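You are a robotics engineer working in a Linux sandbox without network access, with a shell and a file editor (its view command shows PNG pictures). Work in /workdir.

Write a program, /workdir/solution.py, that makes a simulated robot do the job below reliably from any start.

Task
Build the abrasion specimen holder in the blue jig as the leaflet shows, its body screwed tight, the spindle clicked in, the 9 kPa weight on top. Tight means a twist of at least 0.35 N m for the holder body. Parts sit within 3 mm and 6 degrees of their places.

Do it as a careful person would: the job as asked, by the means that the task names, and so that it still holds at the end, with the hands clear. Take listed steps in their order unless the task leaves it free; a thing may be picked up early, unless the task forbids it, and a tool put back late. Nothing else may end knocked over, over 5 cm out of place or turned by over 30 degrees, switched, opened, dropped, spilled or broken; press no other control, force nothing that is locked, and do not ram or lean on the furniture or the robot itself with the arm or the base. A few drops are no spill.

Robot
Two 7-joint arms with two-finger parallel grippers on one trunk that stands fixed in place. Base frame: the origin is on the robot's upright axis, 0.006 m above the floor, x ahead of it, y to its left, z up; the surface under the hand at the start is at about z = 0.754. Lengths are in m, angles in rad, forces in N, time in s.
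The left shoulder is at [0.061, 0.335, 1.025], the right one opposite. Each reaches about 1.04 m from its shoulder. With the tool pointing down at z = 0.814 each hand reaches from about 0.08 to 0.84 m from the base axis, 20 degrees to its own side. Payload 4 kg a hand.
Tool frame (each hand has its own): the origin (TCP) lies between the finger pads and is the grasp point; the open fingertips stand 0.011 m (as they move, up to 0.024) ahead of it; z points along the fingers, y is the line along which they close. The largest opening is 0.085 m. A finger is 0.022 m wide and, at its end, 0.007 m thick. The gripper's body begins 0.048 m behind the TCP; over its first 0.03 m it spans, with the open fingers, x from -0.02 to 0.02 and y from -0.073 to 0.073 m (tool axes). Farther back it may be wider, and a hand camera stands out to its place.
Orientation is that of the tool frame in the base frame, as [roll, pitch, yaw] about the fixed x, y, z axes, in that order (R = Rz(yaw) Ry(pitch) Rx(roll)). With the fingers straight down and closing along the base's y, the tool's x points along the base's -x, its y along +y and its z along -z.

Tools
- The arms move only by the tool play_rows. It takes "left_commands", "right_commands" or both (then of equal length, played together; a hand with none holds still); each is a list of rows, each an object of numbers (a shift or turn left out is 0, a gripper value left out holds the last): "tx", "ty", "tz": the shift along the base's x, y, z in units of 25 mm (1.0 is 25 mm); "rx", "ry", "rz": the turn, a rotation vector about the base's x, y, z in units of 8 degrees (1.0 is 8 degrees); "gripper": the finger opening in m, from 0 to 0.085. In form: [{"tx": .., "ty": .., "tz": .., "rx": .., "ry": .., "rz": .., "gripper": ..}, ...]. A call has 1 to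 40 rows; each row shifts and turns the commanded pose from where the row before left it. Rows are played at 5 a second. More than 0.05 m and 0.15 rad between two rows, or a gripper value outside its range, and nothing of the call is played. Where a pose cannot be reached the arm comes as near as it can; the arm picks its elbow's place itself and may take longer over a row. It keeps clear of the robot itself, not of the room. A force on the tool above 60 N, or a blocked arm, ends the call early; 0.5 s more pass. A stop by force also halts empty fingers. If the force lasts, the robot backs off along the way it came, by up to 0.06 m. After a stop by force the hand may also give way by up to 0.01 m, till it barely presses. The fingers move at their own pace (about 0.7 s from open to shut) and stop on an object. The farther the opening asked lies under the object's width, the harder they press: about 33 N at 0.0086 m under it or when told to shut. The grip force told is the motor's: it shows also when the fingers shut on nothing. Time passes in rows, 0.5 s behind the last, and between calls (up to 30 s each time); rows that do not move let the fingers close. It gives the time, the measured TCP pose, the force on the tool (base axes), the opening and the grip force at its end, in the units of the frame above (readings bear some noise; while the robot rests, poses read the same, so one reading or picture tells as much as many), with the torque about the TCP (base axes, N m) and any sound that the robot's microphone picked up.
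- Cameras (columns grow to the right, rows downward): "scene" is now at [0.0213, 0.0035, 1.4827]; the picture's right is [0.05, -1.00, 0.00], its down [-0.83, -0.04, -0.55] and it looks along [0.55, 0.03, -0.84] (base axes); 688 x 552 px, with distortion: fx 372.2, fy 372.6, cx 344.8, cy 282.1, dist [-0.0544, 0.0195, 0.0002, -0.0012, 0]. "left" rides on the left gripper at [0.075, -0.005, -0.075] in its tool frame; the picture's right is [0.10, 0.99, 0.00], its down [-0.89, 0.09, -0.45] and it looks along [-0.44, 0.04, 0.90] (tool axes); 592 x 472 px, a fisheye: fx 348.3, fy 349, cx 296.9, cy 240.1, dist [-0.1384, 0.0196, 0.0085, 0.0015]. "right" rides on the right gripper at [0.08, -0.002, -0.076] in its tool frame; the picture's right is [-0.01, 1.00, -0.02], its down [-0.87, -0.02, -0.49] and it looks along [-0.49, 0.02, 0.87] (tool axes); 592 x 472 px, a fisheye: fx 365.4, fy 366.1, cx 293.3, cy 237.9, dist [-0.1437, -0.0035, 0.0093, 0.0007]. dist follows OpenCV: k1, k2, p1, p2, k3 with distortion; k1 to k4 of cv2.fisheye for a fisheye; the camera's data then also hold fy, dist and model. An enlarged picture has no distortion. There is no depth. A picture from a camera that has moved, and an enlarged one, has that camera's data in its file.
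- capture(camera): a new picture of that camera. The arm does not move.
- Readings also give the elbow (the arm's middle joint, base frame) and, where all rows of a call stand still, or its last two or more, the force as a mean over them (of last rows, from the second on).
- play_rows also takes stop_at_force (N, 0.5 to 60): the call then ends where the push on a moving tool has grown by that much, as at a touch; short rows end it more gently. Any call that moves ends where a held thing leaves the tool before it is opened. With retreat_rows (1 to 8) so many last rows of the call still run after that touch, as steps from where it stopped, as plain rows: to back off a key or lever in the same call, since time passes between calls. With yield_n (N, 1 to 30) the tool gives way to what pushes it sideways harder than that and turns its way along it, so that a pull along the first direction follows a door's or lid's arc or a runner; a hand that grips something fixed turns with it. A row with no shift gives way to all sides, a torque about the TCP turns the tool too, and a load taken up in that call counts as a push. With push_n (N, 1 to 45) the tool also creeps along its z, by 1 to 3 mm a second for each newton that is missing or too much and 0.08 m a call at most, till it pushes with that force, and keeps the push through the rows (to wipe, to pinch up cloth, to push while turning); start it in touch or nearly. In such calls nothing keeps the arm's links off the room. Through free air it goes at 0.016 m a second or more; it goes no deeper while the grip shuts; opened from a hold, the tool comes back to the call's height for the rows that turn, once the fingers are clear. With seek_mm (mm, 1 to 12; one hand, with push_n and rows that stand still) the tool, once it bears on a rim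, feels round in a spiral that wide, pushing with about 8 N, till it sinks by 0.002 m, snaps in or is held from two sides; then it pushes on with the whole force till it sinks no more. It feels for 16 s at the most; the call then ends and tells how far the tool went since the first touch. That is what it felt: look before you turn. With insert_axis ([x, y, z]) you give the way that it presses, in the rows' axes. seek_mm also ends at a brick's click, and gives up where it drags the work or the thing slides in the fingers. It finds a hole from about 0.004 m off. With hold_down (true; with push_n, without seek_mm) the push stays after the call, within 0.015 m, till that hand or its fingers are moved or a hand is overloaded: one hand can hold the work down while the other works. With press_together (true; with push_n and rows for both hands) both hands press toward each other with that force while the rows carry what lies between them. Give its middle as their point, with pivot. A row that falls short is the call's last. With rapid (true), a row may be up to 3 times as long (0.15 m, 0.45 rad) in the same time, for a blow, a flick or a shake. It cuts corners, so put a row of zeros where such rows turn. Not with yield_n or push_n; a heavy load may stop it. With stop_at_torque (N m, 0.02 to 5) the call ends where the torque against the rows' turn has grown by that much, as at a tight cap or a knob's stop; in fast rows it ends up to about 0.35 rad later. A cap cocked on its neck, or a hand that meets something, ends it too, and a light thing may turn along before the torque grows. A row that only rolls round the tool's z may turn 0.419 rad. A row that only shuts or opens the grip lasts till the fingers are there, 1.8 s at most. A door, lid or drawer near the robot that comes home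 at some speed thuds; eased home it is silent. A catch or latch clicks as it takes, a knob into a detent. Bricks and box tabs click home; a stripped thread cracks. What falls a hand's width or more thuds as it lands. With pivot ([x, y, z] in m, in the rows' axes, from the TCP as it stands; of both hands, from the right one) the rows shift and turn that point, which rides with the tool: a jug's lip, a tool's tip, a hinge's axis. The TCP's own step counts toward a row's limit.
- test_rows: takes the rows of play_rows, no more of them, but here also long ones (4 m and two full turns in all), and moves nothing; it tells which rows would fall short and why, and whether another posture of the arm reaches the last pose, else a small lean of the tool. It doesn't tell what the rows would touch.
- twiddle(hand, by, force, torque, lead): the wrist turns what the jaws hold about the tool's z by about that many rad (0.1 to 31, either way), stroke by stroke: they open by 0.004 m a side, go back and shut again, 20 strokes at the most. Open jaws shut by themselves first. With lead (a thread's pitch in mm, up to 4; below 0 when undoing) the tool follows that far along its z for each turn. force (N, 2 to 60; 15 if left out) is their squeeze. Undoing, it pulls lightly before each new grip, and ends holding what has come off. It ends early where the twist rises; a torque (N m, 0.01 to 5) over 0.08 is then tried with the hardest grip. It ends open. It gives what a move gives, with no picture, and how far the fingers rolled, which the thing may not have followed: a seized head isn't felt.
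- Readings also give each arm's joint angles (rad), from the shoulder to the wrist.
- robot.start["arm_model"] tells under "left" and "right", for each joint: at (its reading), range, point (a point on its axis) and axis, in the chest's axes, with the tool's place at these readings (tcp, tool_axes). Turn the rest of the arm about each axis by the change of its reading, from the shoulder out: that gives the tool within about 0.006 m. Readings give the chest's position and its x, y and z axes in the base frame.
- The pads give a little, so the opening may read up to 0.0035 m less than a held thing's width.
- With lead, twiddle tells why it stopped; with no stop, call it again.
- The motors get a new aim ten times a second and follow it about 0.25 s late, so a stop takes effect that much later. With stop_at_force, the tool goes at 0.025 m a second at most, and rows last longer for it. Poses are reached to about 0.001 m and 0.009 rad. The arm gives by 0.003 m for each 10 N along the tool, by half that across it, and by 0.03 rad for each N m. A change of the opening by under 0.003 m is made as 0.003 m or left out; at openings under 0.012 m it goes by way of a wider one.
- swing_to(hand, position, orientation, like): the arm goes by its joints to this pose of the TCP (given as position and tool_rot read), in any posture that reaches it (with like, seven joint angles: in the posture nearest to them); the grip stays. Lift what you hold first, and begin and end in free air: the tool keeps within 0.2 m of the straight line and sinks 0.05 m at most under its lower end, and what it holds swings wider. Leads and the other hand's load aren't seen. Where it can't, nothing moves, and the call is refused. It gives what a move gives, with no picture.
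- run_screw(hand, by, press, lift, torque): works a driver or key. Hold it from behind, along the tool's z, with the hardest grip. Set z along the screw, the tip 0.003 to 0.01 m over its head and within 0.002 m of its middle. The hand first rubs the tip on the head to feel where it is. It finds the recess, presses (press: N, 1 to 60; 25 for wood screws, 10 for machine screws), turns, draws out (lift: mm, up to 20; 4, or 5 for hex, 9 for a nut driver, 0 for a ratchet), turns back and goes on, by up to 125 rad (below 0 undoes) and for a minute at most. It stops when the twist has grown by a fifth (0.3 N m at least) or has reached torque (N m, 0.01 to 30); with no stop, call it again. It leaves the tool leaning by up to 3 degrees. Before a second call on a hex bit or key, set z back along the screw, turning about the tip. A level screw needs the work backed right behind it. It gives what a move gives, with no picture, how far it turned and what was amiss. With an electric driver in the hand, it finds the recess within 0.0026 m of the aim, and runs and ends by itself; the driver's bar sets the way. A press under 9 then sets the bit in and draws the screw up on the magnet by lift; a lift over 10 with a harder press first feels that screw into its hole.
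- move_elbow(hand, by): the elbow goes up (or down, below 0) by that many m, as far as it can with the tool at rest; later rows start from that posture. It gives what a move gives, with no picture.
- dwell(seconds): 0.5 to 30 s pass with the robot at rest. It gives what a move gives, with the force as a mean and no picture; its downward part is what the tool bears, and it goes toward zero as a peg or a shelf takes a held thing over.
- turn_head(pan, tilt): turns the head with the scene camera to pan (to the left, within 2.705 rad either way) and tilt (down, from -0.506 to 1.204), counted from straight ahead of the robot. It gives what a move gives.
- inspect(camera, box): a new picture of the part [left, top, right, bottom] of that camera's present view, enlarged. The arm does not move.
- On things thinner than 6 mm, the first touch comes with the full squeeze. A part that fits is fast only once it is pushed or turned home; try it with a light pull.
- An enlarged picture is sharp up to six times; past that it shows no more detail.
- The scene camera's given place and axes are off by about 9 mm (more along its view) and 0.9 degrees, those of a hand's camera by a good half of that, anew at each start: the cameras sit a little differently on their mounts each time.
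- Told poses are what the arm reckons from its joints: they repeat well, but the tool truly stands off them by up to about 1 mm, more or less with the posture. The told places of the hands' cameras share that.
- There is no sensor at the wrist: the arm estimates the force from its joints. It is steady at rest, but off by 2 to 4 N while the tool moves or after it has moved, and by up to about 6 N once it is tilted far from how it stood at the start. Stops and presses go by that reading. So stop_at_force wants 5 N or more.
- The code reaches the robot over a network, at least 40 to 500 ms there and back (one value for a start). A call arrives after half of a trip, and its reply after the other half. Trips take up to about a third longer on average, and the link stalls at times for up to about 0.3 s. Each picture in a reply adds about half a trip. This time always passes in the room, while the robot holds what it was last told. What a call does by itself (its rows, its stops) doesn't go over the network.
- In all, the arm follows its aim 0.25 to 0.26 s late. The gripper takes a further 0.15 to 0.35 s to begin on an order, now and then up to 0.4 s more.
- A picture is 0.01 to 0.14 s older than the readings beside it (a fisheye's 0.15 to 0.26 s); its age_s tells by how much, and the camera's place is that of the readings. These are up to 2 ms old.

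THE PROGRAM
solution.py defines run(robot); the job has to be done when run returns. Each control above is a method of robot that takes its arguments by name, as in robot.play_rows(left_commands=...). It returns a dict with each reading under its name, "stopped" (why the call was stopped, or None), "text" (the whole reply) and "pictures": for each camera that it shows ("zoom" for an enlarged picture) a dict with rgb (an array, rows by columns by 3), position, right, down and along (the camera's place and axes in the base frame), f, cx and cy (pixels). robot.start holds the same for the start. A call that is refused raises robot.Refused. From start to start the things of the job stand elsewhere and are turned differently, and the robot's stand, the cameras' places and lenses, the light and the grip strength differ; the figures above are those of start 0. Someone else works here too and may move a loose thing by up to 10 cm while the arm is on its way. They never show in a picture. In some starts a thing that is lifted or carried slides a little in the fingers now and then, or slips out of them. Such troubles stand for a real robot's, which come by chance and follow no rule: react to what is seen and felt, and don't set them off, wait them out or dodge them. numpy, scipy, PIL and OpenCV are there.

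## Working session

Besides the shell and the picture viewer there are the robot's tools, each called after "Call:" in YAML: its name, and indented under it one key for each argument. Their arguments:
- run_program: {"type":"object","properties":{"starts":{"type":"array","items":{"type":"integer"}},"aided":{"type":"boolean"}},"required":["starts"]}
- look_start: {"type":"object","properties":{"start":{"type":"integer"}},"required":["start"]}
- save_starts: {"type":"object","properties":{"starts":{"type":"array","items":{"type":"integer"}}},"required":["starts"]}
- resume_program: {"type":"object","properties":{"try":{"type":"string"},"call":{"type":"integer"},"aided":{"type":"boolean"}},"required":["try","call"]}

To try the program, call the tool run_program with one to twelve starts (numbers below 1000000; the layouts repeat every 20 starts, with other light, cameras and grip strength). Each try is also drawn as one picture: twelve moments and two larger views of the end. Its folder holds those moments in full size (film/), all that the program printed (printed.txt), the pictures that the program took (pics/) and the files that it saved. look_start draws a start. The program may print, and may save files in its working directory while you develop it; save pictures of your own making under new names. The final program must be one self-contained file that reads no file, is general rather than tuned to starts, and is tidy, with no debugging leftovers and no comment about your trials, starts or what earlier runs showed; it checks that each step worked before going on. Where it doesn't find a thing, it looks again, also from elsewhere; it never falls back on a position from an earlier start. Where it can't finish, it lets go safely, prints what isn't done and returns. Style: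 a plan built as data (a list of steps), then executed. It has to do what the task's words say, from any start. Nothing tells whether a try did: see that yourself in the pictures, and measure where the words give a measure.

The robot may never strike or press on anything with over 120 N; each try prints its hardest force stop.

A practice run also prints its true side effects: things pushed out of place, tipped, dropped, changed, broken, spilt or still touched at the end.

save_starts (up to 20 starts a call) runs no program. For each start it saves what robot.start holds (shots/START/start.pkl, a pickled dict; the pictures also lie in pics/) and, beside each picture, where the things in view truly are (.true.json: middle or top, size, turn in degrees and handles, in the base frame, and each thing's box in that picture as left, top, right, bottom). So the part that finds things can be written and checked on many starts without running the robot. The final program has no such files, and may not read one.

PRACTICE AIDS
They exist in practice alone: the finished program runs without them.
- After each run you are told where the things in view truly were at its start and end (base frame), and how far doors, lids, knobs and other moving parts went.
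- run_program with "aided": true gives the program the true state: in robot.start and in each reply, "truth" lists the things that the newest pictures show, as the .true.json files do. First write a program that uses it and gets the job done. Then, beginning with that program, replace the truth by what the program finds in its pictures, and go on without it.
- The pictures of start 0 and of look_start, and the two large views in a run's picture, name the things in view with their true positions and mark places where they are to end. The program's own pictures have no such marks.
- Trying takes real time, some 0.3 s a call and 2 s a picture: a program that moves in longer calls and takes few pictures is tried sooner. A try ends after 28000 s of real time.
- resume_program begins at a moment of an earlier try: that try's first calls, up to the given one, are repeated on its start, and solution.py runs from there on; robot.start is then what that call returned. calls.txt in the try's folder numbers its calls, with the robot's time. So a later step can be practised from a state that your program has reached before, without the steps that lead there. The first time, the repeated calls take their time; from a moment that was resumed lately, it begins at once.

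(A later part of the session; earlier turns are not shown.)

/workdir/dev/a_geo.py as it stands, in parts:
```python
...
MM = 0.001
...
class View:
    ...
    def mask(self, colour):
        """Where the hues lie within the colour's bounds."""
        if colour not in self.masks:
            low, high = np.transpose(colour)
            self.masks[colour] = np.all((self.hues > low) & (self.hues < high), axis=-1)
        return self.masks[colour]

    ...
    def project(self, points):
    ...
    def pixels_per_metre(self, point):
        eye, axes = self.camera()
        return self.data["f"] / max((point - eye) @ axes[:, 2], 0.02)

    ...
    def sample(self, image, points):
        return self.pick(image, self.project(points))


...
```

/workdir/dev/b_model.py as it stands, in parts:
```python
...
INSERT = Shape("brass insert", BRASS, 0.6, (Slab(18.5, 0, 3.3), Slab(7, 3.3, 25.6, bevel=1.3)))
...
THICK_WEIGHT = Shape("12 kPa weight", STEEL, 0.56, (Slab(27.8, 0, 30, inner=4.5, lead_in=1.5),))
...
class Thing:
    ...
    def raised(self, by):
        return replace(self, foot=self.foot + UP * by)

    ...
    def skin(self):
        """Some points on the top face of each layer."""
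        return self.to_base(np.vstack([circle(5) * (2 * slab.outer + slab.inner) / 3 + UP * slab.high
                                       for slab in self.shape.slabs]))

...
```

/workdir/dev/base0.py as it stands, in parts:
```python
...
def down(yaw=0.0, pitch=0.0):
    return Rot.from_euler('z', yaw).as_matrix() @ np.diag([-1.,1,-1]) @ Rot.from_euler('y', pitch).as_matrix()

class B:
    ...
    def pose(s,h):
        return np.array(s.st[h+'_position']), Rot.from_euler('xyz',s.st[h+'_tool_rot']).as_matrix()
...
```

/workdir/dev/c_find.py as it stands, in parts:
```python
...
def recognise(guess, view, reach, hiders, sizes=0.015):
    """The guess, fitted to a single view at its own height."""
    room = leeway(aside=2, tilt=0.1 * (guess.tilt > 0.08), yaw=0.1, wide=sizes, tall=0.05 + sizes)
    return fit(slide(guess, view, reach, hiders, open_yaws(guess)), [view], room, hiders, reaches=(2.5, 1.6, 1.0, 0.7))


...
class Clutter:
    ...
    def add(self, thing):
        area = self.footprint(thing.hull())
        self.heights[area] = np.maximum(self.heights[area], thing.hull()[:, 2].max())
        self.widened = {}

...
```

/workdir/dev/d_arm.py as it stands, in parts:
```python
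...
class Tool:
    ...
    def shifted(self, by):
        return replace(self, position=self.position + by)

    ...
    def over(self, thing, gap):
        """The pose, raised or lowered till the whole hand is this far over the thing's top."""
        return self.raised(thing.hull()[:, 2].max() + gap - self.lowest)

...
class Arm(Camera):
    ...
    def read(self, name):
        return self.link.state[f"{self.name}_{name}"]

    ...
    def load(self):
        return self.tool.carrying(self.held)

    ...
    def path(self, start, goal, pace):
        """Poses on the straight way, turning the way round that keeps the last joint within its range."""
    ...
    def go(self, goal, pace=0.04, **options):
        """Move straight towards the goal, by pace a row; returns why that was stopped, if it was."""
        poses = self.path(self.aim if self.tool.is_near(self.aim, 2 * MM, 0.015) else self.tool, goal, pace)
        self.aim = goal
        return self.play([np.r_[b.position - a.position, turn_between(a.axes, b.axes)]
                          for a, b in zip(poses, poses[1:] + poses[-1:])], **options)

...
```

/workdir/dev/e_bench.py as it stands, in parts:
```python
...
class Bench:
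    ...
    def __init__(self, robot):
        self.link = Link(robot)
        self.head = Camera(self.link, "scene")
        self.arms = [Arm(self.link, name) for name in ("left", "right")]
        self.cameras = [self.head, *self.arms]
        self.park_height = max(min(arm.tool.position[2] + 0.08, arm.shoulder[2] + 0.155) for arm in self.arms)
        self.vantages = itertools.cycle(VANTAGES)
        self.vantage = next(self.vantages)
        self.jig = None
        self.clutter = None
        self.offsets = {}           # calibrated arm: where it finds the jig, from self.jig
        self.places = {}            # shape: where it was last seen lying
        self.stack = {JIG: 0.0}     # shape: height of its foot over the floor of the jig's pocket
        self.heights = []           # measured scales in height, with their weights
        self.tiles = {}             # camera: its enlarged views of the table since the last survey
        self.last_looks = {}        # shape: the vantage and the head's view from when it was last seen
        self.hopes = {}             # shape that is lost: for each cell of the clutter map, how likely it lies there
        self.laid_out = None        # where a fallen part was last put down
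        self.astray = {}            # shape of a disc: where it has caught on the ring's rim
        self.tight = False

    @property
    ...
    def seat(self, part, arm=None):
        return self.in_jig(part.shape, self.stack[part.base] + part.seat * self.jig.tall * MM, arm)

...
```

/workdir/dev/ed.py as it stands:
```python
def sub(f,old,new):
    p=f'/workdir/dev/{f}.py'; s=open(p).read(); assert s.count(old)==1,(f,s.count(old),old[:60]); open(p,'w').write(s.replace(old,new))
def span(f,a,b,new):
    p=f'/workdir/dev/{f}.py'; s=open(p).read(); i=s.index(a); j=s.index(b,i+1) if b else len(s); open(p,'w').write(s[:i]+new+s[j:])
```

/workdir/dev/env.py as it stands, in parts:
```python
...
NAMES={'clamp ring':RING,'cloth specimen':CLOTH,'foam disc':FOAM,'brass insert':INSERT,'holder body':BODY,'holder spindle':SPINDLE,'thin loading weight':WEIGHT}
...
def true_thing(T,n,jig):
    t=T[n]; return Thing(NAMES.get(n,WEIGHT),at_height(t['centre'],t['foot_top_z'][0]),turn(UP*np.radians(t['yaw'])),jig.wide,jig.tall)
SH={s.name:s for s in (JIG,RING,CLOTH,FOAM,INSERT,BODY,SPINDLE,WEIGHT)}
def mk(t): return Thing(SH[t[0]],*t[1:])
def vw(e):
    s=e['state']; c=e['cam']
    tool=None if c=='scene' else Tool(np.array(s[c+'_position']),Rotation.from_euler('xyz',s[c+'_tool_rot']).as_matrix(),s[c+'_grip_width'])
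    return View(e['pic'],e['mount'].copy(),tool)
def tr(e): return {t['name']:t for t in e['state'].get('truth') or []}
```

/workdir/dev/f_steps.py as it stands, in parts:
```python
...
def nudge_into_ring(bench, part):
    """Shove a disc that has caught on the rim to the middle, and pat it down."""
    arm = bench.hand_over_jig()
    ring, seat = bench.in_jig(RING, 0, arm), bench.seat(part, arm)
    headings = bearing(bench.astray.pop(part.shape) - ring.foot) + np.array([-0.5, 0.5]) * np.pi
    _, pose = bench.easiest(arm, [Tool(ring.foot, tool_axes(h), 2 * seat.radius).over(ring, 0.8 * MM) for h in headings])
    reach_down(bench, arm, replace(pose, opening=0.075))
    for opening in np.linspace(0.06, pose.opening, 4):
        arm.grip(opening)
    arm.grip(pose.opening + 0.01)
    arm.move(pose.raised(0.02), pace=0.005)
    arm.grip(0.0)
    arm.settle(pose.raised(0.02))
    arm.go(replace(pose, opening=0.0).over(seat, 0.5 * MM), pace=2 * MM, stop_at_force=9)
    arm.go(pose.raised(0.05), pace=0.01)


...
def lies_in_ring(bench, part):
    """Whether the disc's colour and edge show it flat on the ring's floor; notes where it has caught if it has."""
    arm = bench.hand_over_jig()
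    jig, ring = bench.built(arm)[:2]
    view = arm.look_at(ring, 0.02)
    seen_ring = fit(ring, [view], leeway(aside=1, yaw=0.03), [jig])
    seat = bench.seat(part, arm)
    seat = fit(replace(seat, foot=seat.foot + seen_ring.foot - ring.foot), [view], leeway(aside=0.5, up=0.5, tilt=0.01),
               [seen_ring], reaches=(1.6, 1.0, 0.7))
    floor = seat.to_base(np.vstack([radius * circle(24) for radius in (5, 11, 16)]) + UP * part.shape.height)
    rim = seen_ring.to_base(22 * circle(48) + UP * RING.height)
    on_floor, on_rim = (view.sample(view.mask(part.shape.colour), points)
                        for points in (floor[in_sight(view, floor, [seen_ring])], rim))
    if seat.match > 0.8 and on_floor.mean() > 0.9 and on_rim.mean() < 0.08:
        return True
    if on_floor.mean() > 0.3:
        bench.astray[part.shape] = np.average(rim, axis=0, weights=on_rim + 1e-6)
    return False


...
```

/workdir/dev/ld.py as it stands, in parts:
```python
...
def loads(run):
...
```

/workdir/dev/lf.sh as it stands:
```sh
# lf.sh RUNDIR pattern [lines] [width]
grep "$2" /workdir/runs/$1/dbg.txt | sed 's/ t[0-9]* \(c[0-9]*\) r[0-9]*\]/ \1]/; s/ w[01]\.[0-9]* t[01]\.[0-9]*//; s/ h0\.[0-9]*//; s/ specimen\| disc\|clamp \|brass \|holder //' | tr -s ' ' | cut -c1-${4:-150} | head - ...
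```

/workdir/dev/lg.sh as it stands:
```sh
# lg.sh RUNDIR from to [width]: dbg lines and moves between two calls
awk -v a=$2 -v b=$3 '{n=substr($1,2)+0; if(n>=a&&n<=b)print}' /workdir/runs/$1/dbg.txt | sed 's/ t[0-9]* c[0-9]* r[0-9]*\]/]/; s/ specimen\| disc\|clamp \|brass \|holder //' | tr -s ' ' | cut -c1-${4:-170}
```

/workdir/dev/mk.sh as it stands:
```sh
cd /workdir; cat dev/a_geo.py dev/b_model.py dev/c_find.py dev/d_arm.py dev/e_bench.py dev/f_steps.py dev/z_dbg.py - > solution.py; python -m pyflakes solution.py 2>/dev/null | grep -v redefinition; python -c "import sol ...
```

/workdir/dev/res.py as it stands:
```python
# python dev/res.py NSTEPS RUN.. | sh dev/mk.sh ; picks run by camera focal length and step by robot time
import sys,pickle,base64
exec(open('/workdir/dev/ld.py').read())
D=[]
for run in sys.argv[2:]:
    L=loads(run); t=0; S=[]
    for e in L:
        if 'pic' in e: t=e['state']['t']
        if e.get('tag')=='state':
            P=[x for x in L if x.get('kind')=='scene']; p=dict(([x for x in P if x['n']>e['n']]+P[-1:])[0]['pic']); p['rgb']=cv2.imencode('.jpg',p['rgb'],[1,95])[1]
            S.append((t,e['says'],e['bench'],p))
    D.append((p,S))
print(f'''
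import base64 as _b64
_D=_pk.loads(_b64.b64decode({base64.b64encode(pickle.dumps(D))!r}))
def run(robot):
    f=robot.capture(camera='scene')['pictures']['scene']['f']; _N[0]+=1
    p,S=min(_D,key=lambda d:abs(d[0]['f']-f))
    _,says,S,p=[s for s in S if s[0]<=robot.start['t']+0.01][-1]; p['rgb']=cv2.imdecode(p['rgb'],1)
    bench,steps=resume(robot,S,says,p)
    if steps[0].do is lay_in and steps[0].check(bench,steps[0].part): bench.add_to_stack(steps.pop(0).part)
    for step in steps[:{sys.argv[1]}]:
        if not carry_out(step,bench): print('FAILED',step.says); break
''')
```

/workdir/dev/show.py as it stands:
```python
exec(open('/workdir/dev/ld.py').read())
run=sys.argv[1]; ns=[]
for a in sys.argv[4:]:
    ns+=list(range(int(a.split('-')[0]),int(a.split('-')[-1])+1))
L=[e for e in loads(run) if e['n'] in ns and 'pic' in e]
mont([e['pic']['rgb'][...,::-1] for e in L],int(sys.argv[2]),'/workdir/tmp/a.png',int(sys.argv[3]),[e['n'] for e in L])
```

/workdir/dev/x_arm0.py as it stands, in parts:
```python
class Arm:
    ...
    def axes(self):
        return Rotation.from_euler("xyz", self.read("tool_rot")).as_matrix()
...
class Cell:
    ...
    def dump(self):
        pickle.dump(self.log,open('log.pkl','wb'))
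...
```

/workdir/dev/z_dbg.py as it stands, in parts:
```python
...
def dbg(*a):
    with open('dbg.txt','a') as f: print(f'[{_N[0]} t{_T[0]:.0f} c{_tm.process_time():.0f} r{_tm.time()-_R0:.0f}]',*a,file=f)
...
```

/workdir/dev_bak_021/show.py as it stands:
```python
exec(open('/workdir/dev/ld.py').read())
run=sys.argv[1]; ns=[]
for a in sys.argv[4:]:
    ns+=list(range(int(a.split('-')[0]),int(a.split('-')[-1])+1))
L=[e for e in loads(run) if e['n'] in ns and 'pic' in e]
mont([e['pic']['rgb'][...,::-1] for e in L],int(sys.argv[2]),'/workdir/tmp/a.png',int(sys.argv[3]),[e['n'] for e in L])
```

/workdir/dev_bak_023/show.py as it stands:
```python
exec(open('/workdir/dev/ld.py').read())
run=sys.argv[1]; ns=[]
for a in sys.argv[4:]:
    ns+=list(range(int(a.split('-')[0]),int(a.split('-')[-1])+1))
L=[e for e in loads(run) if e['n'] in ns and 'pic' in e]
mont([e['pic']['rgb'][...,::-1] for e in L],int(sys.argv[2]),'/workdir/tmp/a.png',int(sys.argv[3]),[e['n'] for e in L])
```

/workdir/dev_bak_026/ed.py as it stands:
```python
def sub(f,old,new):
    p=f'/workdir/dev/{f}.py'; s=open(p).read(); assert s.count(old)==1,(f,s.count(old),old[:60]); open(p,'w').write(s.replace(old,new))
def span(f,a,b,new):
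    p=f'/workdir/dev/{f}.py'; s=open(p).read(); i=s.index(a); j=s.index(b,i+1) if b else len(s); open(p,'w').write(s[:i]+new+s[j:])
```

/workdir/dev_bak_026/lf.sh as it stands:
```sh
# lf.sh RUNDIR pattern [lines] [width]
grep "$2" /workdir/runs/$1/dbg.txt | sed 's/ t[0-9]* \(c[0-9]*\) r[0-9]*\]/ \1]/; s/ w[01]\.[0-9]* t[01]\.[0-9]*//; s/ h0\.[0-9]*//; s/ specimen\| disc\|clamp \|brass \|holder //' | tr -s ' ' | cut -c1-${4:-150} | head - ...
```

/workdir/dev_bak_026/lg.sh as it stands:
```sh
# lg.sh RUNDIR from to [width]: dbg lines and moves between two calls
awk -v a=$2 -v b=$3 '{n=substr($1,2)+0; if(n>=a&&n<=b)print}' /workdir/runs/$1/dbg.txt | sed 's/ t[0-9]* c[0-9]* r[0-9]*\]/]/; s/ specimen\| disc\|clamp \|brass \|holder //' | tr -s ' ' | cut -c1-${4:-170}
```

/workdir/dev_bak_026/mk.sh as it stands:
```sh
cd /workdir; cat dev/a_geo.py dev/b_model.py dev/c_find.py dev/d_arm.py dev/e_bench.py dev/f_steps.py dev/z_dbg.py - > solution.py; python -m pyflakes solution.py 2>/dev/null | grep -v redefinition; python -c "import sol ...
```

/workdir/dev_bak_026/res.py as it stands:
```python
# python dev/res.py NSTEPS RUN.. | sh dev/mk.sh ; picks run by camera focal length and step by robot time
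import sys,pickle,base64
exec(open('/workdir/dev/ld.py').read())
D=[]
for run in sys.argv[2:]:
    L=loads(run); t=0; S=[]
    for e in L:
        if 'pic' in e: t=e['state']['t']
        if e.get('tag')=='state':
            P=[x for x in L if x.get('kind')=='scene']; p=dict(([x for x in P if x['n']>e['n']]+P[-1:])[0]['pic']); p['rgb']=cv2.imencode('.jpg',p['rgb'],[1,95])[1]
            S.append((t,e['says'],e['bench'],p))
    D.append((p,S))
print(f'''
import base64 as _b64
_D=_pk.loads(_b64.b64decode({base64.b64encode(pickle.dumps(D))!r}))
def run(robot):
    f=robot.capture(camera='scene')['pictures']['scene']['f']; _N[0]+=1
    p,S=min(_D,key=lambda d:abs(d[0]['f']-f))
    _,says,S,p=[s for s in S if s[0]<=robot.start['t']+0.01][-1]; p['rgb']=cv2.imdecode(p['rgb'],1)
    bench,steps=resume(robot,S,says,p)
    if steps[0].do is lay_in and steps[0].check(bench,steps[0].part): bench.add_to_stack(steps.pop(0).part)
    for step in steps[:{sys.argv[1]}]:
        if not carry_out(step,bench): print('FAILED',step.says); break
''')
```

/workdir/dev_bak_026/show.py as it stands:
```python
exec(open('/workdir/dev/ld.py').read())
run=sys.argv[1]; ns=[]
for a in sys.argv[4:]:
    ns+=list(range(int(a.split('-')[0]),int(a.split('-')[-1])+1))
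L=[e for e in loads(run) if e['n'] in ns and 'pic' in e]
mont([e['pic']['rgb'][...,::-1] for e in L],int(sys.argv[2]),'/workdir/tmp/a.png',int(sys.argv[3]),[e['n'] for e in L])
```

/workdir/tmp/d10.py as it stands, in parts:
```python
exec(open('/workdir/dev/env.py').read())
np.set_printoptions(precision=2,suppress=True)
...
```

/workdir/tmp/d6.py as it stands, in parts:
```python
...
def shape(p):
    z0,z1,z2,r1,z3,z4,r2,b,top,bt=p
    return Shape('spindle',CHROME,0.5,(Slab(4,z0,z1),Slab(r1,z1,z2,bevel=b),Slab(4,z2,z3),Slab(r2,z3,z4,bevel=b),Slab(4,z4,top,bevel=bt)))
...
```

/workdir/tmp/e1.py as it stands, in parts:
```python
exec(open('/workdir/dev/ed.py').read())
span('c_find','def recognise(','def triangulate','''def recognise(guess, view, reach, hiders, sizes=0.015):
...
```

View /workdir/tmp/a.png

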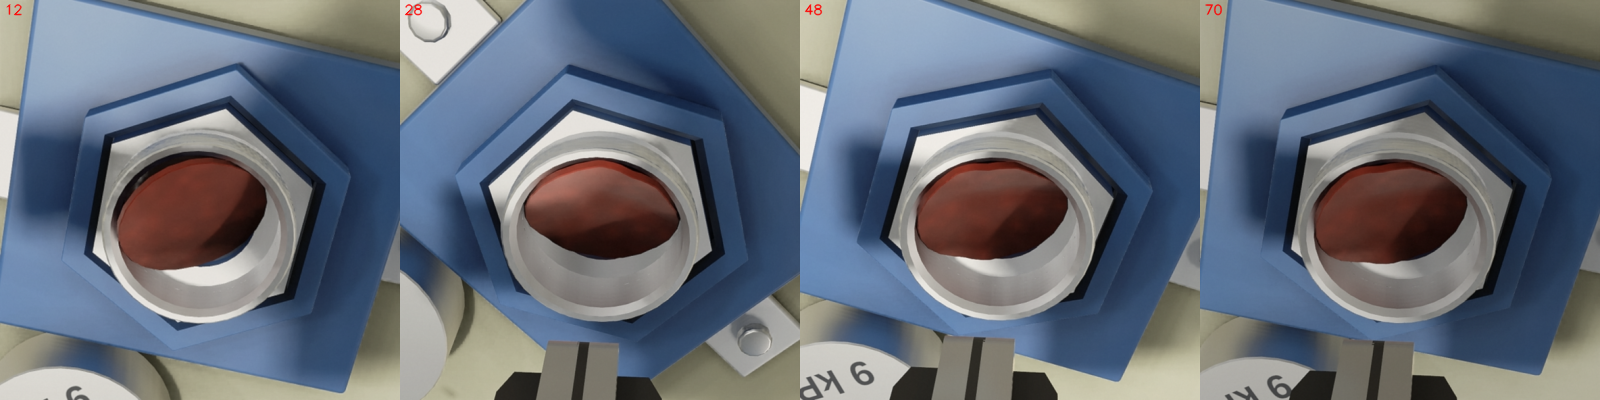

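```bash
cd /workdir && python - <<'E'
exec(open('dev/env.py').read())
L=loads('023_start21'); last=None
for e in L:
    if 'pic' in e and e['n']>215:
        T=tr(e); s=[(n[:5],T[n]['centre'],T[n]['tilt']) for n in ('clamp ring','cloth specimen','foam disc','brass insert') if n in T]
        if s!=last and len(s)>2: print(e['n'],s)
        last=s
E
sh dev/lf.sh 023_start21 "==\|SETB\|lowered\|seek\|check" 40 170 | tail -24
```

```text
221 [('clamp', [0.493, -0.094, 0.709], 0), ('cloth', [0.495, -0.093, 0.712], 35), ('foam ', [0.485, 0.183, 0.716], 0), ('brass', [0.494, -0.222, 0.703], 0)]
235 [('clamp', [0.493, -0.094, 0.709], 0), ('cloth', [0.495, -0.094, 0.711], 20), ('foam ', [0.485, 0.183, 0.716], 0), ('brass', [0.494, -0.222, 0.703], 0)]
256 [('clamp', [0.493, -0.094, 0.709], 0), ('cloth', [0.495, -0.094, 0.711], 20), ('foam ', [0.485, 0.183, 0.726], 0), ('brass', [0.494, -0.222, 0.703], 0)]
261 [('clamp', [0.493, -0.094, 0.709], 0), ('cloth', [0.495, -0.094, 0.711], 20), ('foam ', [0.493, -0.095, 0.741], 2), ('brass', [0.494, -0.222, 0.703], 0)]
276 [('clamp', [0.493, -0.094, 0.709], 0), ('cloth', [0.494, -0.095, 0.71], 15), ('foam ', [0.494, -0.094, 0.714], 15), ('brass', [0.494, -0.222, 0.703], 0)]
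283 [('clamp', [0.493, -0.094, 0.709], 0), ('foam ', [0.494, -0.094, 0.714], 15), ('brass', [0.494, -0.222, 0.703], 0)]
288 [('clamp', [0.493, -0.094, 0.709], 0), ('foam ', [0.494, -0.094, 0.714], 15), ('brass', [0.464, -0.304, 0.703], 0)]
298 [('clamp', [0.493, -0.094, 0.709], 0), ('cloth', [0.494, -0.095, 0.71], 15), ('foam ', [0.494, -0.094, 0.714], 15), ('brass', [0.464, -0.304, 0.703], 0)]
305 [('clamp', [0.493, -0.094, 0.709], 0), ('foam ', [0.494, -0.094, 0.714], 15), ('brass', [0.464, -0.304, 0.703], 0)]
329 [('clamp', [0.493, -0.094, 0.709], 0), ('foam ', [0.494, -0.094, 0.714], 15), ('brass', [0.464, -0.303, 0.723], 0)]
332 [('clamp', [0.493, -0.094, 0.709], 0), ('cloth', [0.494, -0.095, 0.71], 15), ('foam ', [0.494, -0.094, 0.714], 15), ('brass', [0.494, -0.095, 0.751], 0)]
339 [('clamp', [0.493, -0.095, 0.709], 0), ('foam ', [0.494, -0.095, 0.712], 3), ('brass', [0.494, -0.094, 0.752], 0)]
349 [('clamp', [0.494, -0.096, 0.709], 0), ('foam ', [0.494, -0.096, 0.711], 6), ('brass', [0.494, -0.095, 0.751], 0)]
365 [('clamp', [0.494, -0.096, 0.709], 0), ('foam ', [0.493, -0.095, 0.706], 0), ('brass', [0.464, -0.304, 0.703], 0)]
370 [('clamp', [0.494, -0.096, 0.709], 0), ('cloth', [0.494, -0.096, 0.704], 0), ('foam ', [0.493, -0.095, 0.706], 0), ('brass', [0.464, -0.304, 0.703], 0)]
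377 [('clamp', [0.494, -0.096, 0.709], 0), ('foam ', [0.493, -0.095, 0.706], 0), ('brass', [0.464, -0.304, 0.703], 0)]
393 [('clamp', [0.494, -0.096, 0.709], 0), ('foam ', [0.493, -0.095, 0.706], 0), ('brass', [0.464, -0.304, 0.723], 0)]
396 [('clamp', [0.494, -0.096, 0.709], 0), ('cloth', [0.494, -0.096, 0.704], 0), ('foam ', [0.493, -0.095, 0.706], 0), ('brass', [0.494, -0.095, 0.751], 0)]
401 [('clamp', [0.494, -0.095, 0.709], 0), ('cloth', [0.495, -0.095, 0.704], 0), ('foam ', [0.493, -0.095, 0.706], 0), ('brass', [0.494, -0.094, 0.721], 0)]
428 [('clamp', [0.494, -0.095, 0.709], 0), ('cloth', [0.495, -0.095, 0.704], 0), ('foam ', [0.493, -0.095, 0.706], 0), ('brass', [0.494, -0.094, 0.721], 0)]
[276 c39] == set the insert on the foam
[288 c42] SETBACK the insert is not where it was seen ['set_in', 'fetch', 'measure']
[298 c42] check False insert m0.32 at [492.4 -93.4 707.8] tilt 0.3 err [ 28.3 210.6 17.9] ttilt 0 off [-0.51 0.72 0.25]
[335 c46] call {'push_n': 10, 'seek_mm': 3, 'insert_axis': [0, 0, -1]} ['the right tool went since the first touch: [-0.0016, 0.0013, -0.0006]']
[346 c47] call {'push_n': 10, 'seek_mm': 3, 'insert_axis': [0, 0, -1]} ['the right tool went since the first touch: [0.0001, -0.0026, -0.0014]', 'stopped in row 2 (right 
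[352 c48] call {'push_n': 10, 'seek_mm': 3, 'insert_axis': [0, 0, -1]} ['the right tool went since the first touch: [0.001, -0.0014, -0.0001]']
[353 c48] SETBACK the insert does not go down into its place ['set_in', 'lower']
[370 c48] check False insert m0.41 at [492.9 -94.2 707.4] tilt 1.1 err [ 28.6 209.8 17.5] ttilt 0 off [-0.18 -0.07 -0.13]
[398 c51] lowered [1.12 0.57 0.43] [0.5, 0.4, 7.5]
[401 c51] check True insert m0.86 at [493.4 -93.6 707.6] tilt 0.1 err [-0.6 0.4 -0.3] ttilt 0 off [0.61 0.52 0.13]
[401 c51] == set the body on the ring
[434 c54] call {'push_n': 10, 'seek_mm': 3, 'insert_axis': [0, 0, -1]} ['the left tool went since the first touch: [-0.0003, 0.0002, 0.0]']
[445 c55] lowered [0.27 0.33 1.47] [2.3, 0.7, -2.7]
[448 c55] check True body m0.76 at [492.8 -94.5 715.9] tilt 0.3 err [-0.3 0.5 -1.1] ttilt 0 off [-0.12 -0.42 1.13]
[448 c55] == screw the body tight
[488 c55] check True body m0.74 at [492.6 -94.2 710.5] tilt 0.4 err [-0.3 0.7 -0.6] ttilt 0 off [-0.11 -0.19 -0.04]
[488 c55] == stand the spindle in the body
[517 c58] SETBACK the spindle is not seen between the fingers ['set_in', 'lower', 'line_up', 'line_up', 'see_in_hand']
[528 c59] check False spindle m0.28 at [492.3 -94. 738.3] tilt 0.6 err [-11.2 -98. 48. ] ttilt 0 off [0.03 0.1 0.12]
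[562 c65] lowered [ 0.5 -0. 0.67] [0.0, 0.4, 1.4]
[565 c65] check True spindle m0.75 at [493.2 -94.3 738.1] tilt 0.2 err [-0.7 0.9 -1.1] ttilt 0 off [ 0.46 0.01 -0.14]
[565 c65] == click the spindle home
[578 c65] check True spindle m0.74 at [493. -93.9 737.4] tilt 0.1 err [-1. 1.2 -0.8] ttilt 0 off [ 0.22 0.28 -0.22]
[578 c65] == put the 9 kPa weight on the spindle
```

```bash
cd /workdir && python - <<'E'
exec(open('dev/ed.py').read())
sub('f_steps','''    arm.go(replace(pose, opening=0.0).over(seat, 0.5 * MM), pace=2 * MM, stop_at_force=9)
    arm.go(pose.raised(0.05), pace=0.01)
''','''    down = replace(pose, opening=0.0).over(seat, 0.5 * MM)
    for aside in (0, 4, -4, 0):
        arm.go(down.shifted(down.axes[:, 0] * aside * MM), pace=2 * MM, stop_at_force=9)
    arm.go(pose.raised(0.05), pace=0.01)
    bench.patted.add(part.shape)
''')
sub('f_steps','''    if seat.match > 0.8 and on_floor.mean() > 0.9 and on_rim.mean() < 0.08:
        return True
''','''    flat = seat.match > 0.8 and on_floor.mean() > 0.9
    if on_rim.mean() < 0.08 and (flat or part.shape in bench.patted and on_floor.mean() > 0.6):
        return True
''')
sub('f_steps','''    """Whether the disc's colour and edge show it flat on the ring's floor; notes where it has caught if it has."""
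''','''    """Whether the disc's colour and edge show it flat on the ring's floor; notes where it has caught if it has.

    One that springs up within the ring after a pat passes too: the insert seats only once it has pressed it flat.
    """
''')
sub('e_bench','''        self.tight = False
''','''        self.patted = set()         # shapes of discs that have been patted down
        self.tight = False
''')
E
(python dev/res.py 3 023_start21 023_start20; echo "TRIES=3") | sh dev/mk.sh
```

```text
(no output)
```

Call:
resume_program:
  try: "023_start21"
  call: 221
  aided: true

```text
start 21: the program ran to its end; ended at 580 s after 190 calls; force stops 0; side effects: none; picture: runs/028_start21/film.png
truly, at the start (base frame, m): clamp ring middle [0.603, -0.068, 0.699], turned -11.0 degrees; cloth specimen middle [0.49, 0.122, 0.715], turned -85.0 degrees; foam disc middle [0.485, 0.183, 0.716], turned -85.0 degrees; brass insert middle [0.494, -0.222, 0.703], turned -42.0 degrees; thin loading weight middle [0.427, -0.06, 0.701], turned 118.0 degrees; holder body middle [0.392, 0.211, 0.71], turned 109.0 degrees; holder spindle middle [0.51, 0.064, 0.755], turned -109.0 degrees; reagent jar middle [0.656, 0.118, 0.753], turned -123.0 degrees; disc stand middle [0.489, 0.133, 0.705], turned -85.0 degrees; leaflet middle [0.802, -0.182, 0.819], turned -112.0 degrees; label middle [0.56, 0.423, 0.763], turned -101.0 degrees; label feeder middle [0.601, 0.415, 0.726], turned -101.0 degrees; thick loading weight middle [0.35, -0.326, 0.705], turned -70.0 degrees; blue mailer right inner wall middle [0.591, 0.576, 0.691], turned to 0.0 degrees (shut 90.0, open 0.0)
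truly, at the end (base frame, m): clamp ring middle [0.494, -0.094, 0.709], turned 19.0 degrees; cloth specimen middle [0.495, -0.094, 0.704], turned -98.0 degrees; foam disc middle [0.493, -0.094, 0.706], turned -124.0 degrees; brass insert middle [0.494, -0.094, 0.721], turned -23.0 degrees; thin loading weight middle [0.427, -0.06, 0.701], turned 118.0 degrees; holder body middle [0.392, 0.211, 0.71], turned 109.0 degrees; holder spindle middle [0.51, 0.064, 0.755], turned -109.0 degrees; disc stand middle [0.489, 0.133, 0.705], turned -85.0 degrees; reagent jar middle [0.656, 0.118, 0.753], turned -123.0 degrees; thick loading weight middle [0.35, -0.326, 0.705], turned -70.0 degrees; leaflet middle [0.802, -0.182, 0.819], turned -112.0 degrees; label middle [0.56, 0.423, 0.763], turned -101.0 degrees; label feeder middle [0.601, 0.415, 0.726], turned -101.0 degrees; blue mailer right front ear middle [0.52, 0.657, 0.691], turned to -0.0 degrees (shut 90.0, open 0.0); blue mailer right inner wall middle [0.591, 0.576, 0.691], turned to 0.0 degrees (shut 90.0, open 0.0); blue mailer right wall top middle [0.595, 0.607, 0.691], turned to 0.0 degrees (shut 90.0, open 0.0)
truly, parts that move: blue mailer right inner wall turns from 90 (shut) to 0 (open) degrees: 0 at the start, 0 to 0 on the way, 0 at the end; blue mailer right front ear turns from 90 (shut) to 0 (open) degrees: -0 at the start, -0 to -0 on the way, -0 at the end; blue mailer right wall top turns from 90 (shut) to 0 (open) degrees: 0 at the start, 0 to 0 on the way, 0 at the end; blue mailer right outer wall turns from 90 (shut) to 0 (open) degrees: -0 at the start, -0 to -0 on the way, -0 at the end
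While trying to set the brass insert on the foam: the brass insert is not where it was seen.
```

```bash
cd /workdir && sh dev/lf.sh 028_start21 "==\|SETB\|lowered\|seek\|check" 40 170
```

```text
[13 c1] == lay the cloth in the ring
[35 c1] check True cloth m0.69 at [493.5 -94.2 702.8] tilt 0.0 err [-2.5 -0.2 -4.4] ttilt 13 off [ 0.73 -0.09 -0.08]
[35 c1] == lay the foam on the cloth
[101 c7] check False foam m0.79 at [493.7 -94.4 704.1] tilt 0.0 err [ 0.7 0.6 -5.3] ttilt 19 off [ 0.89 -0.33 -0.32]
[125 c7] check True foam m0.63 at [492.7 -94.1 704.3] tilt 0.0 err [-0.3 -0.1 -4.1] ttilt 16 off [-0.1 0.01 -0.12]
[125 c7] == set the insert on the foam
[137 c10] SETBACK the insert is not where it was seen ['set_in', 'fetch', 'measure']
[148 c10] check False insert m0.34 at [493. -93.5 707.4] tilt 0.5 err [ 28.9 210.4 17.5] ttilt 0 off [ 0.11 0.51 -0.11]
[187 c13] lowered [-0.22 0.18 0.15] [0.5, 1.0, 0.4]
[190 c13] check True insert m0.86 at [493. -93.5 707.9] tilt 0.2 err [-1. 0.5 -0. ] ttilt 0 off [0.17 0.61 0.32]
```

```bash
cd /workdir && sh dev/lg.sh 028_start21 35 101 150 | head -30; (python dev/res.py 1 023_start20; echo "TRIES=3") | sh dev/mk.sh
```

```text
[35] check True cloth m0.69 at [493.5 -94.2 702.8] tilt 0.0 w0.959 t1.024 err [-2.5 -0.2 -4.4] ttilt 13 h0.002 off [ 0.73 -0.09 -0.08]
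[35] == lay the foam on the cloth
[42] confirm scene g0.97 foam m0.00 at [475.7 179.3 715.5] tilt 0.0 w0.951 t1.014 err [-9.3 -3.7 1. ] ttilt 0 h0.003
[49] confirm scene g0.94 foam m0.00 at [ 479.4 -213.1 714.4] tilt 0.0 w0.943 t1.014 err [ -5.6 -396.1 -0.1] ttilt 0 h0.003
[50] confirm scene g0.68 foam m0.49 at [476.4 179.5 714.4] tilt 0.0 w0.951 t1.027 err [-8.6 -3.5 -0.1] ttilt 0 h0.003
[51] confirm scene g0.41 foam m0.00 at [815.3 -3.4 714.4] tilt 0.0 w0.964 t1.033 err [ 330.3 -186.4 -0.1] ttilt 0 h0.003
[52] confirm scene g0.30 foam m0.49 at [476.3 179.5 714.4] tilt 0.0 w0.949 t1.026 err [-8.7 -3.5 -0.1] ttilt 0 h0.003
[59] confirm left g0.95 foam m0.00 at [480.5 191.8 714.4] tilt 0.0 w0.956 t1.036 err [-4.5 8.8 -0.1] ttilt 0 h0.003
[60] confirm left g0.83 foam m0.00 at [ 482.2 -176.6 714.4] tilt 0.0 w0.948 t1.017 err [ -2.8 -359.6 -0.1] ttilt 0 h0.003
[61] confirm left g0.32 foam m0.00 at [ 481.7 -176.4 714.4] tilt 0.0 w0.955 t1.027 err [ -3.3 -359.4 -0.1] ttilt 0 h0.003
[62] confirm left g0.22 foam m0.38 at [479.3 195.8 714.4] tilt 0.0 w0.951 t1.033 err [-5.7 12.8 -0.1] ttilt 0 h0.003
[69] confirm right g0.81 foam m0.00 at [ 482.2 -241.6 714.4] tilt 0.0 w0.949 t1.025 err [ -2.8 -424.6 -0.1] ttilt 0 h0.003
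[70] confirm right g0.47 foam m0.00 at [470.3 164.2 714.4] tilt 0.0 w0.957 t1.024 err [-14.7 -18.8 -0.1] ttilt 0 h0.003
[70] NOTE spot [502. 132. 689.81]
[75] locate foam m0.88 at [484.5 183.3 713.9] tilt 1.7 w0.965 t1.021 err [-0.5 0.3 -0.6] ttilt 0 h0.003
[75] grasp left roll 1.39 lean 0.03 at -0 awk 0.16 
[81] locate foam m0.96 at [484.4 183.4 713.9] tilt 0.5 w0.960 t1.024 err [-0.6 0.4 -0.6] ttilt 0 h0.003
[81] measure foam m0.95 at [484.4 183.5 714. ] tilt 0.0 w0.961 t1.024 err [-0.6 0.5 -0.4] ttilt 0 h0.003
[81] grasp left roll 1.39 lean 0.00 at -0 awk 0.15 
[89] outline True 0.02
[89] inhand False foam m0.95 at [485. 183.5 722.6] tilt 0.0 w0.961 t1.024 err [-0. 0.5 -1.8] ttilt 0 h0.003 held [-0.43 -0. 17.95] near 0.96 wide 0.95
[90] outline True 0.02
[94] outline True 0.02
[94] inhand False foam m0.95 at [492.7 -93.8 737.3] tilt 0.1 w0.961 t1.024 err [-0.3 0.2 -1.1] ttilt 0 h0.003 held [-0.43 -0. 17.95] near 0.96 wide 0.
[97] release [0.3, 0.9, -1.2] 0.0351
[101] check False foam m0.79 at [493.7 -94.4 704.1] tilt 0.0 w0.959 t1.024 err [ 0.7 0.6 -5.3] ttilt 19 h0.003 off [ 0.89 -0.33 -0.32]
```

Call:
resume_program:
  try: "023_start20"
  call: 465
  aided: true

```text
start 20: the program ran to its end; ended at 766 s after 119 calls; force stops 0; side effects: none; picture: runs/029_start20/film.png
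truly, at the start (base frame, m): clamp ring middle [0.434, 0.087, 0.763], turned 32.0 degrees; cloth specimen middle [0.583, 0.218, 0.78], turned -99.0 degrees; foam disc middle [0.594, 0.285, 0.781], turned -99.0 degrees; brass insert middle [0.384, 0.18, 0.768], turned -34.0 degrees; thin loading weight middle [0.607, -0.146, 0.765], turned -100.0 degrees; holder body middle [0.513, -0.147, 0.775], turned -165.0 degrees; holder spindle middle [0.575, 0.166, 0.824], turned -99.0 degrees; disc stand middle [0.585, 0.23, 0.77], turned -99.0 degrees; thick loading weight middle [0.537, -0.243, 0.77], turned -66.0 degrees; small spray bottle middle [0.673, 0.444, 0.874], turned 84.0 degrees; label middle [0.444, 0.554, 0.834], turned -80.0 degrees; label feeder middle [0.489, 0.562, 0.794], turned -80.0 degrees
truly, at the end (base frame, m): clamp ring middle [0.568, 0.037, 0.774], turned 40.0 degrees; brass insert middle [0.568, 0.037, 0.786], turned -22.0 degrees; thin loading weight middle [0.607, -0.146, 0.765], turned -100.0 degrees; holder body middle [0.568, 0.037, 0.799], turned -176.0 degrees; holder spindle middle [0.575, 0.166, 0.824], turned -99.0 degrees; disc stand middle [0.585, 0.23, 0.77], turned -99.0 degrees; leaflet middle [0.843, 0.089, 0.896], turned -92.0 degrees; thick loading weight middle [0.537, -0.243, 0.77], turned -66.0 degrees; small spray bottle middle [0.673, 0.444, 0.874], turned 84.0 degrees
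```

```bash
cd /workdir && sh dev/lf.sh 029_start20 "==\|SETB\|lowered\|seek\|check\|NOTE\|grasp\|measure\|inhand" 40 190
```

```text
[10 c1] == set the body on the ring
[47 c5] NOTE spot [ 568. -150. 755.32]
[51 c10] NOTE spot [484. 42. 755.32]
[59 c14] grasp left roll 2.18 lean -1.35 at 14 NOTE stopover [0.43 0.24 0.79] [0.56 0.32 0.76] awk 2.01 
[63 c17] measure body m0.75 at [465.4 63. 786.5] tilt 121.0 err [ 0.9 -1.6 0.3] ttilt 122
[63 c17] grasp left roll 2.18 lean -1.35 at 14 NOTE stopover [0.43 0.24 0.79] [0.56 0.32 0.76] awk 2.07 
[71 c18] inhand False body m0.70 at [466.8 63.4 806.7] tilt 120.9 err [ 0.2 -0.2 0.5] ttilt 122 held [14.86 0.12 17.68] near 0.70 wide 0.71 open 0.0592 36.4
[80 c18] check False body m0.29 at [568. 36.5 779.9] tilt 0.4 err [ 166.1 -201.7 24.6] ttilt 0 off [-0.48 0.22 -0.16]
[95 c19] grasp left roll 0.80 lean 0.00 at 4 awk 0.21 
[100 c19] measure body m0.70 at [403.7 237.3 755.1] tilt 0.1 err [ 1.7 -0.7 0. ] ttilt 0
[100 c19] grasp left roll 0.28 lean -0.00 at 4 awk 0.17 
[110 c20] inhand False body m0.63 at [404.5 236.9 774.8] tilt 0.6 err [ 1.3 -0.1 0.7] ttilt 1 held [-0.55 0.06 22.37] near 0.63 wide 0.64 open 0.0592 36.6
[114 c20] inhand False body m0.64 at [568.3 35.7 818.7] tilt 0.6 err [ 1.1 -0.4 0.6] ttilt 0 held [-0.53 0.28 22.39] near 0.64 wide 0.64 open 0.0592 37.2
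[116 c20] lowered [0.02 0.21 0.24] [0.9, 2.1, 1.0]
[119 c20] check True body m0.68 at [568.7 35.9 780.2] tilt 0.4 err [ 0.6 -1. 1. ] ttilt 0 off [ 0.05 -0.12 0.12]
```

```bash
cd /workdir && cat > tmp/r1.py <<'E'
exec(open('/workdir/dev/env.py').read())
import re,os
out=[]
for d in sorted(glob.glob('/workdir/runs/01[79]_start*')+glob.glob('/workdir/runs/02[23]_start*')+glob.glob('/workdir/runs/028_start*')):
    run=os.path.basename(d)
    L=loads(run); P={e['n']:e for e in L if 'pic' in e}; S=[e for e in L if e.get('tag')=='state' and e['bench']['offsets']]
    if not S: continue
    seen=set()
    for l in open(d+'/dbg.txt'):
        m=re.match(r'\[(\d+) .*confirm (\w+) g\S+ (.*) m\d\S+ at \[(.*?)\]',l)
        if not m: continue
        n=int(m[1]); e=P.get(n)
        if not e: continue
        v=vw(e); T=tr(e); c=np.array(v.rgb.shape[1::-1])/2
        near=[(np.linalg.norm(v.project(np.array(t['centre']))-c)/v.pixels_per_metre(np.array(t['centre'])),k) for k,t in T.items() if 'centre' in t]
        what=min(near)[1] if near and min(near)[0]<0.022 else 'none'
        if what!='none' and T[what].get('tilt',0)>5: continue
        foot=np.array([float(x) for x in m[4].split()])/1000
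        key=(m[2],m[3],what,tuple(np.round(foot[:2]/0.03)))
        if key in seen: continue
        seen.add(key)
        e=dict(e); out.append((run,n,m[3],what,foot,e,S[-1]['bench']['jig']))
print(len(out))
for o in out: o[5]['pic']=dict(o[5]['pic'],rgb=cv2.imencode('.png',o[5]['pic']['rgb'])[1])
pickle.dump(out,open('/workdir/tmp/confirms.pkl','wb'))
E
timeout 570 python tmp/r1.py
cat > tmp/r2.py <<'E'
exec(open('/workdir/dev/env.py').read())
from collections import defaultdict
R=defaultdict(list)
for run,n,name,what,foot,e,j in pickle.load(open('/workdir/tmp/confirms.pkl','rb')):
    e['pic']['rgb']=cv2.imdecode(e['pic']['rgb'],1); v=vw(e); jig=mk(j)
    g=replace(jig,shape=SH[name],foot=foot); t=recognise(g,v,0.012,[jig])
    rv={'foam disc':INSERT,'9 kPa weight':THICK_WEIGHT}.get(name)
    r=recognise(replace(g,shape=rv,tall=1.0),v,0.012,[jig],0.06).match if rv else None
    R[name,what].append((round(t.match*100),)+((round(r*100),) if rv else ()))
for k in sorted(R): print(k,' '.join('/'.join(map(str,x)) for x in sorted(R[k])))
E
timeout 400 python tmp/r2.py
```

```text
488
('9 kPa weight', 'none') 36/84 43/65 74/89 78/91 80/92
('9 kPa weight', 'thick loading weight') 44/49 51/61 73/91 74/87 74/88 74/88
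('9 kPa weight', 'thin loading weight') 83/73 86/80 87/80 88/77 88/80 89/77 89/77 89/78 90/79 90/79 91/78 91/79 91/79 91/82 91/84 92/79 92/80 93/77
('brass insert', 'brass insert') 84 85 87 87 87 87 87 88 88 88 88 89 89 89 90 90 91 92 92 92 93 93 94
('brass insert', 'clamp ring') 29 34 35 46
('brass insert', 'foam disc') 42
('brass insert', 'label') 23
('brass insert', 'none') 3 4 4 21 21 26 29 29 52
('brass insert', 'thin loading weight') 19 22 26
('clamp ring', 'brass insert') 21 30 36 36
('clamp ring', 'clamp ring') 83 83 84 85 86 86 86 86 87 87 87 88 88 89 89 90 90 93 93 94
('clamp ring', 'cloth specimen') 30 31 35 35 36 36 37 38 39
('clamp ring', 'foam disc') 29 29 30 35 37 38 38 38 42 46 47
('clamp ring', 'holder body') 31
('clamp ring', 'none') 10 22 27 42 44
('clamp ring', 'thin loading weight') 30
('cloth specimen', 'clamp ring') 52 76
('cloth specimen', 'cloth specimen') 88 90 92 92 93 93 93 94 94 94 94 94 95 95 95 96 96 96 98 98
('cloth specimen', 'foam disc') 24 26
('cloth specimen', 'label') 39
('cloth specimen', 'label feeder') 46
('cloth specimen', 'none') 28 31 33 34 36 37 37 38 43 46 48 52 52 52
('cloth specimen', 'thin loading weight') 33
('foam disc', 'brass insert') 41/75 42/85 43/73 43/87 46/88 52/39 52/75 55/87 58/80 58/87 59/87 60/87 60/87 62/91 63/87 63/88 64/88 65/88 65/89 68/72 72/79 81/88 84/88 84/89 89/90 90/91 90/91
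('foam disc', 'clamp ring') 49/34 49/44 51/37 52/40 57/36 57/56 74/51 97/55
('foam disc', 'foam disc') 25/25 44/38 49/29 80/48 94/51 95/59 95/60 96/48 96/54 96/55 96/58 97/54 97/55 97/56 97/57 97/58 97/58 97/58 97/58 97/60 98/56 98/60 98/61 99/58
('foam disc', 'label') 31/47
('foam disc', 'label feeder') 25/20
('foam disc', 'none') 5/4 25/40 29/42 34/37 35/45 35/53 36/36 38/32 40/29 40/44 43/36 44/37 45/36 46/48 47/38 47/45 49/39 54/56
('holder body', 'brass insert') 30 42
('holder body', 'clamp ring') 31 42
('holder body', 'cloth specimen') 46
('holder body', 'disc stand') 24
('holder body', 'foam disc') 43
('holder body', 'holder body') 82 83 83 84 84 85 85 85 86 86 86 87 87 87 87 88 88 88 89 90
('holder body', 'label') 28
('holder body', 'none') 3 16 16 17 17 18 19 21 22 22 24 25 26 26 26 27 29 29 30 30 30 31 31 31 32 33 33 33 34 35 38 41 42 43 45 48
('spindle', 'clamp ring') 13
('spindle', 'holder spindle') 0 50 52 58 61 65 73 76 76 77 77 78 78 79 79 79 80 80 80 81 81 82 82 83 83 83 84
('spindle', 'lab beaker') 38
('spindle', 'lab bottle') 39
('spindle', 'none') 0 0 0 0 0 0 0 0 0 0 0 0 0 0 9 11 11 12 15 16 17 17 18 18 19 19 20 20 21 21 21 22 22 22 22 23 23 23 24 24 24 24 24 24 25 25 25 25 26 26 26 26 26 27 27 27 27 27 27 27 27 27 27 28 28 28 28 28 28 29 29 29 29 29 29 30 30 30 30 30 31 31 31 31 31 31 31 31 32 32 32 32 32 32 33 33 33 33 34 34 34 34 34 34 34 34 34 35 35 35 35 35 35 35 35 36 36 36 36 36 37 38 38 38 38 38 38 38 38 39 39 39 39 41 41 41 41 41 41 42 42 42 42 43 43 44 45 48 49
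('spindle', 'thick loading weight') 19 21 22 28
```

```bash
cd /workdir && sh dev/lf.sh 023_start21 "confirm.*foam\|cross.*foam" 10 170; python dev/show.py 028_start21 4 400 42 50 59 70
```

```text
[77 c15] confirm scene g0.98 foam m0.97 at [483. 183. 714.3] tilt 0.0 err [-2. 0. -0.2] ttilt 0
[78 c15] confirm scene g0.94 foam m0.00 at [ 479.3 -213.2 714.3] tilt 0.0 err [ -5.7 -396.2 -0.2] ttilt 0
[79 c15] cross foam m0.97 at [483.5 182.7 715.5] tilt 0.0 err [-1.5 -0.3 1. ] ttilt 0 [0.37, 0.33, 0.97, 0.98, 0.33]
[242 c38] confirm scene g0.97 foam m0.97 at [482.3 182.7 715.5] tilt 0.0 err [-2.7 -0.3 1. ] ttilt 0
```

View /workdir/tmp/a.png

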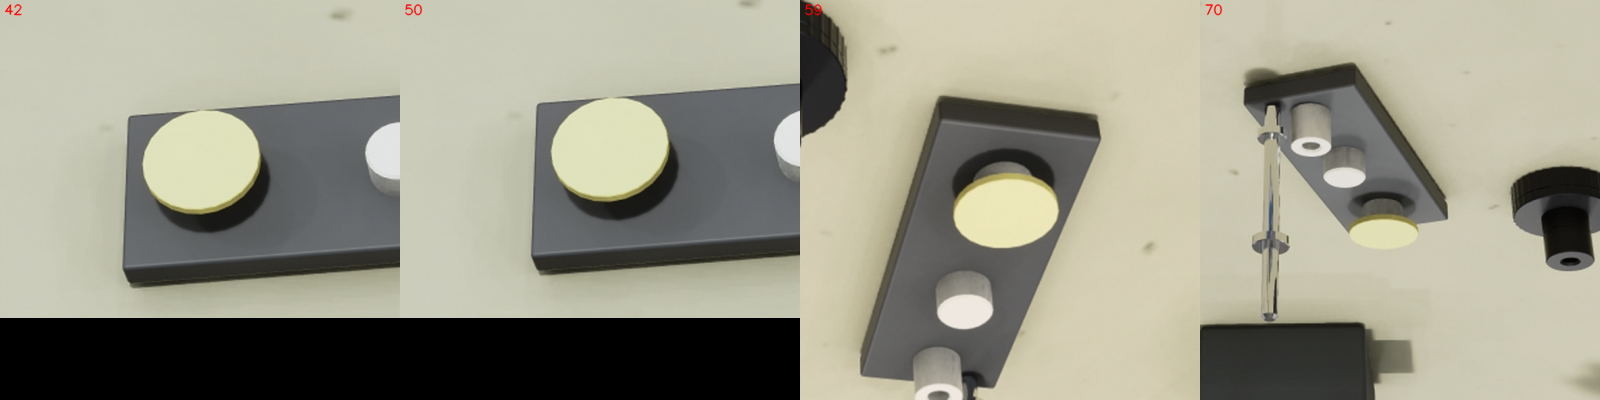

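```bash
cd /workdir && cat > tmp/r3.py <<'E'
exec(open('/workdir/dev/env.py').read())
from collections import defaultdict
R=defaultdict(list)
def add(name,v,thing,tag):
    h=v.sample(v.hues,thing.skin()); ok=v.sample(v.mask(thing.shape.colour)|v.burnt_out,thing.skin()).mean()
    R[name].append((*np.median(h,axis=0),ok,tag))
for run,n,name,what,foot,e,j in pickle.load(open('/workdir/tmp/confirms.pkl','rb')):
    if NAMES.get(what) is not SH[name]: continue
    e['pic']['rgb']=cv2.imdecode(e['pic']['rgb'],1); v=vw(e); jig=mk(j)
    g=true_thing(tr(e),what,jig); g0=replace(g,shape=replace(g.shape,colour=((-9,9),)*3)); t=recognise(g0,v,0.012,[jig])
    if t.match>0.7: add(name,v,replace(t,shape=g.shape),f'{run[1:3]}_{run[-2:]}{e["cam"][0]}')
np.set_printoptions(precision=2,suppress=True,linewidth=200)
for k,v in R.items():
    a=np.array([x[:4] for x in v]); print(k,len(a),'min',a.min(0),'max',a.max(0),SH[k].colour)
print([(round(float(x[1]),2),round(float(x[2]),2),x[4]) for x in sorted(R['foam disc'],key=lambda x:x[1])])
E
python tmp/r3.py
```

```text
clamp ring 20 min [-0.07 -0.05  5.3   1.  ] max [0.04 0.05 5.59 1.  ] ((-0.17, 0.15), (-0.2, 0.22), (4.3, 5.7))
cloth specimen 20 min [ 0.58 -0.37  4.56  1.  ] max [0.99 0.32 5.01 1.  ] ((0.3, 1.4), (-0.5, 0.5), (3.55, 5.5))
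foam disc 24 min [-0.03  0.16  5.26  0.  ] max [0.1  0.5  5.59 1.  ] ((-0.15, 0.22), (0.2, 1.0), (3.9, 5.7))
brass insert 23 min [0.07 0.48 4.35 1.  ] max [0.3  0.8  5.22 1.  ] ((0.0, 0.45), (0.28, 1.4), (3.8, 5.6))
holder body 20 min [-0.05 -0.1   3.77  1.  ] max [0.02 0.02 4.23 1.  ] ((-0.15, 0.15), (-0.22, 0.2), (3.3, 4.7))
spindle 26 min [-0.07 -0.08  4.46  0.92] max [0.07 0.05 5.2  1.  ] ((-0.2, 0.2), (-0.2, 0.22), (3.9, 5.7))
9 kPa weight 18 min [-0.07 -0.06  4.99  1.  ] max [0.04 0.06 5.6  1.  ] ((-0.17, 0.15), (-0.2, 0.22), (4.3, 5.7))
[(0.16, 5.49, '28_21s'), (0.18, 5.48, '28_21r'), (0.19, 5.59, '17_35l'), (0.19, 5.51, '28_21l'), (0.25, 5.57, '19_36s'), (0.29, 5.56, '17_35r'), (0.32, 5.5, '17_35s'), (0.32, 5.35, '23_20s'), (0.32, 5.35, '22_20s'), (0.33, 5.49, '23_23s'), (0.33, 5.35, '22_21s'), (0.33, 5.49, '17_35s'), (0.33, 5.34, '23_21s'), (0.33, 5.26, '23_22s'), (0.35, 5.31, '17_30s'), (0.37, 5.49, '19_24s'), (0.37, 5.41, '19_32s'), (0.38, 5.4, '17_33s'), (0.4, 5.37, '19_34s'), (0.41, 5.46, '17_31s'), (0.41, 5.37, '17_34s'), (0.42, 5.36, '19_38s'), (0.49, 5.41, '19_26s'), (0.5, 5.33, '19_37s')]
```

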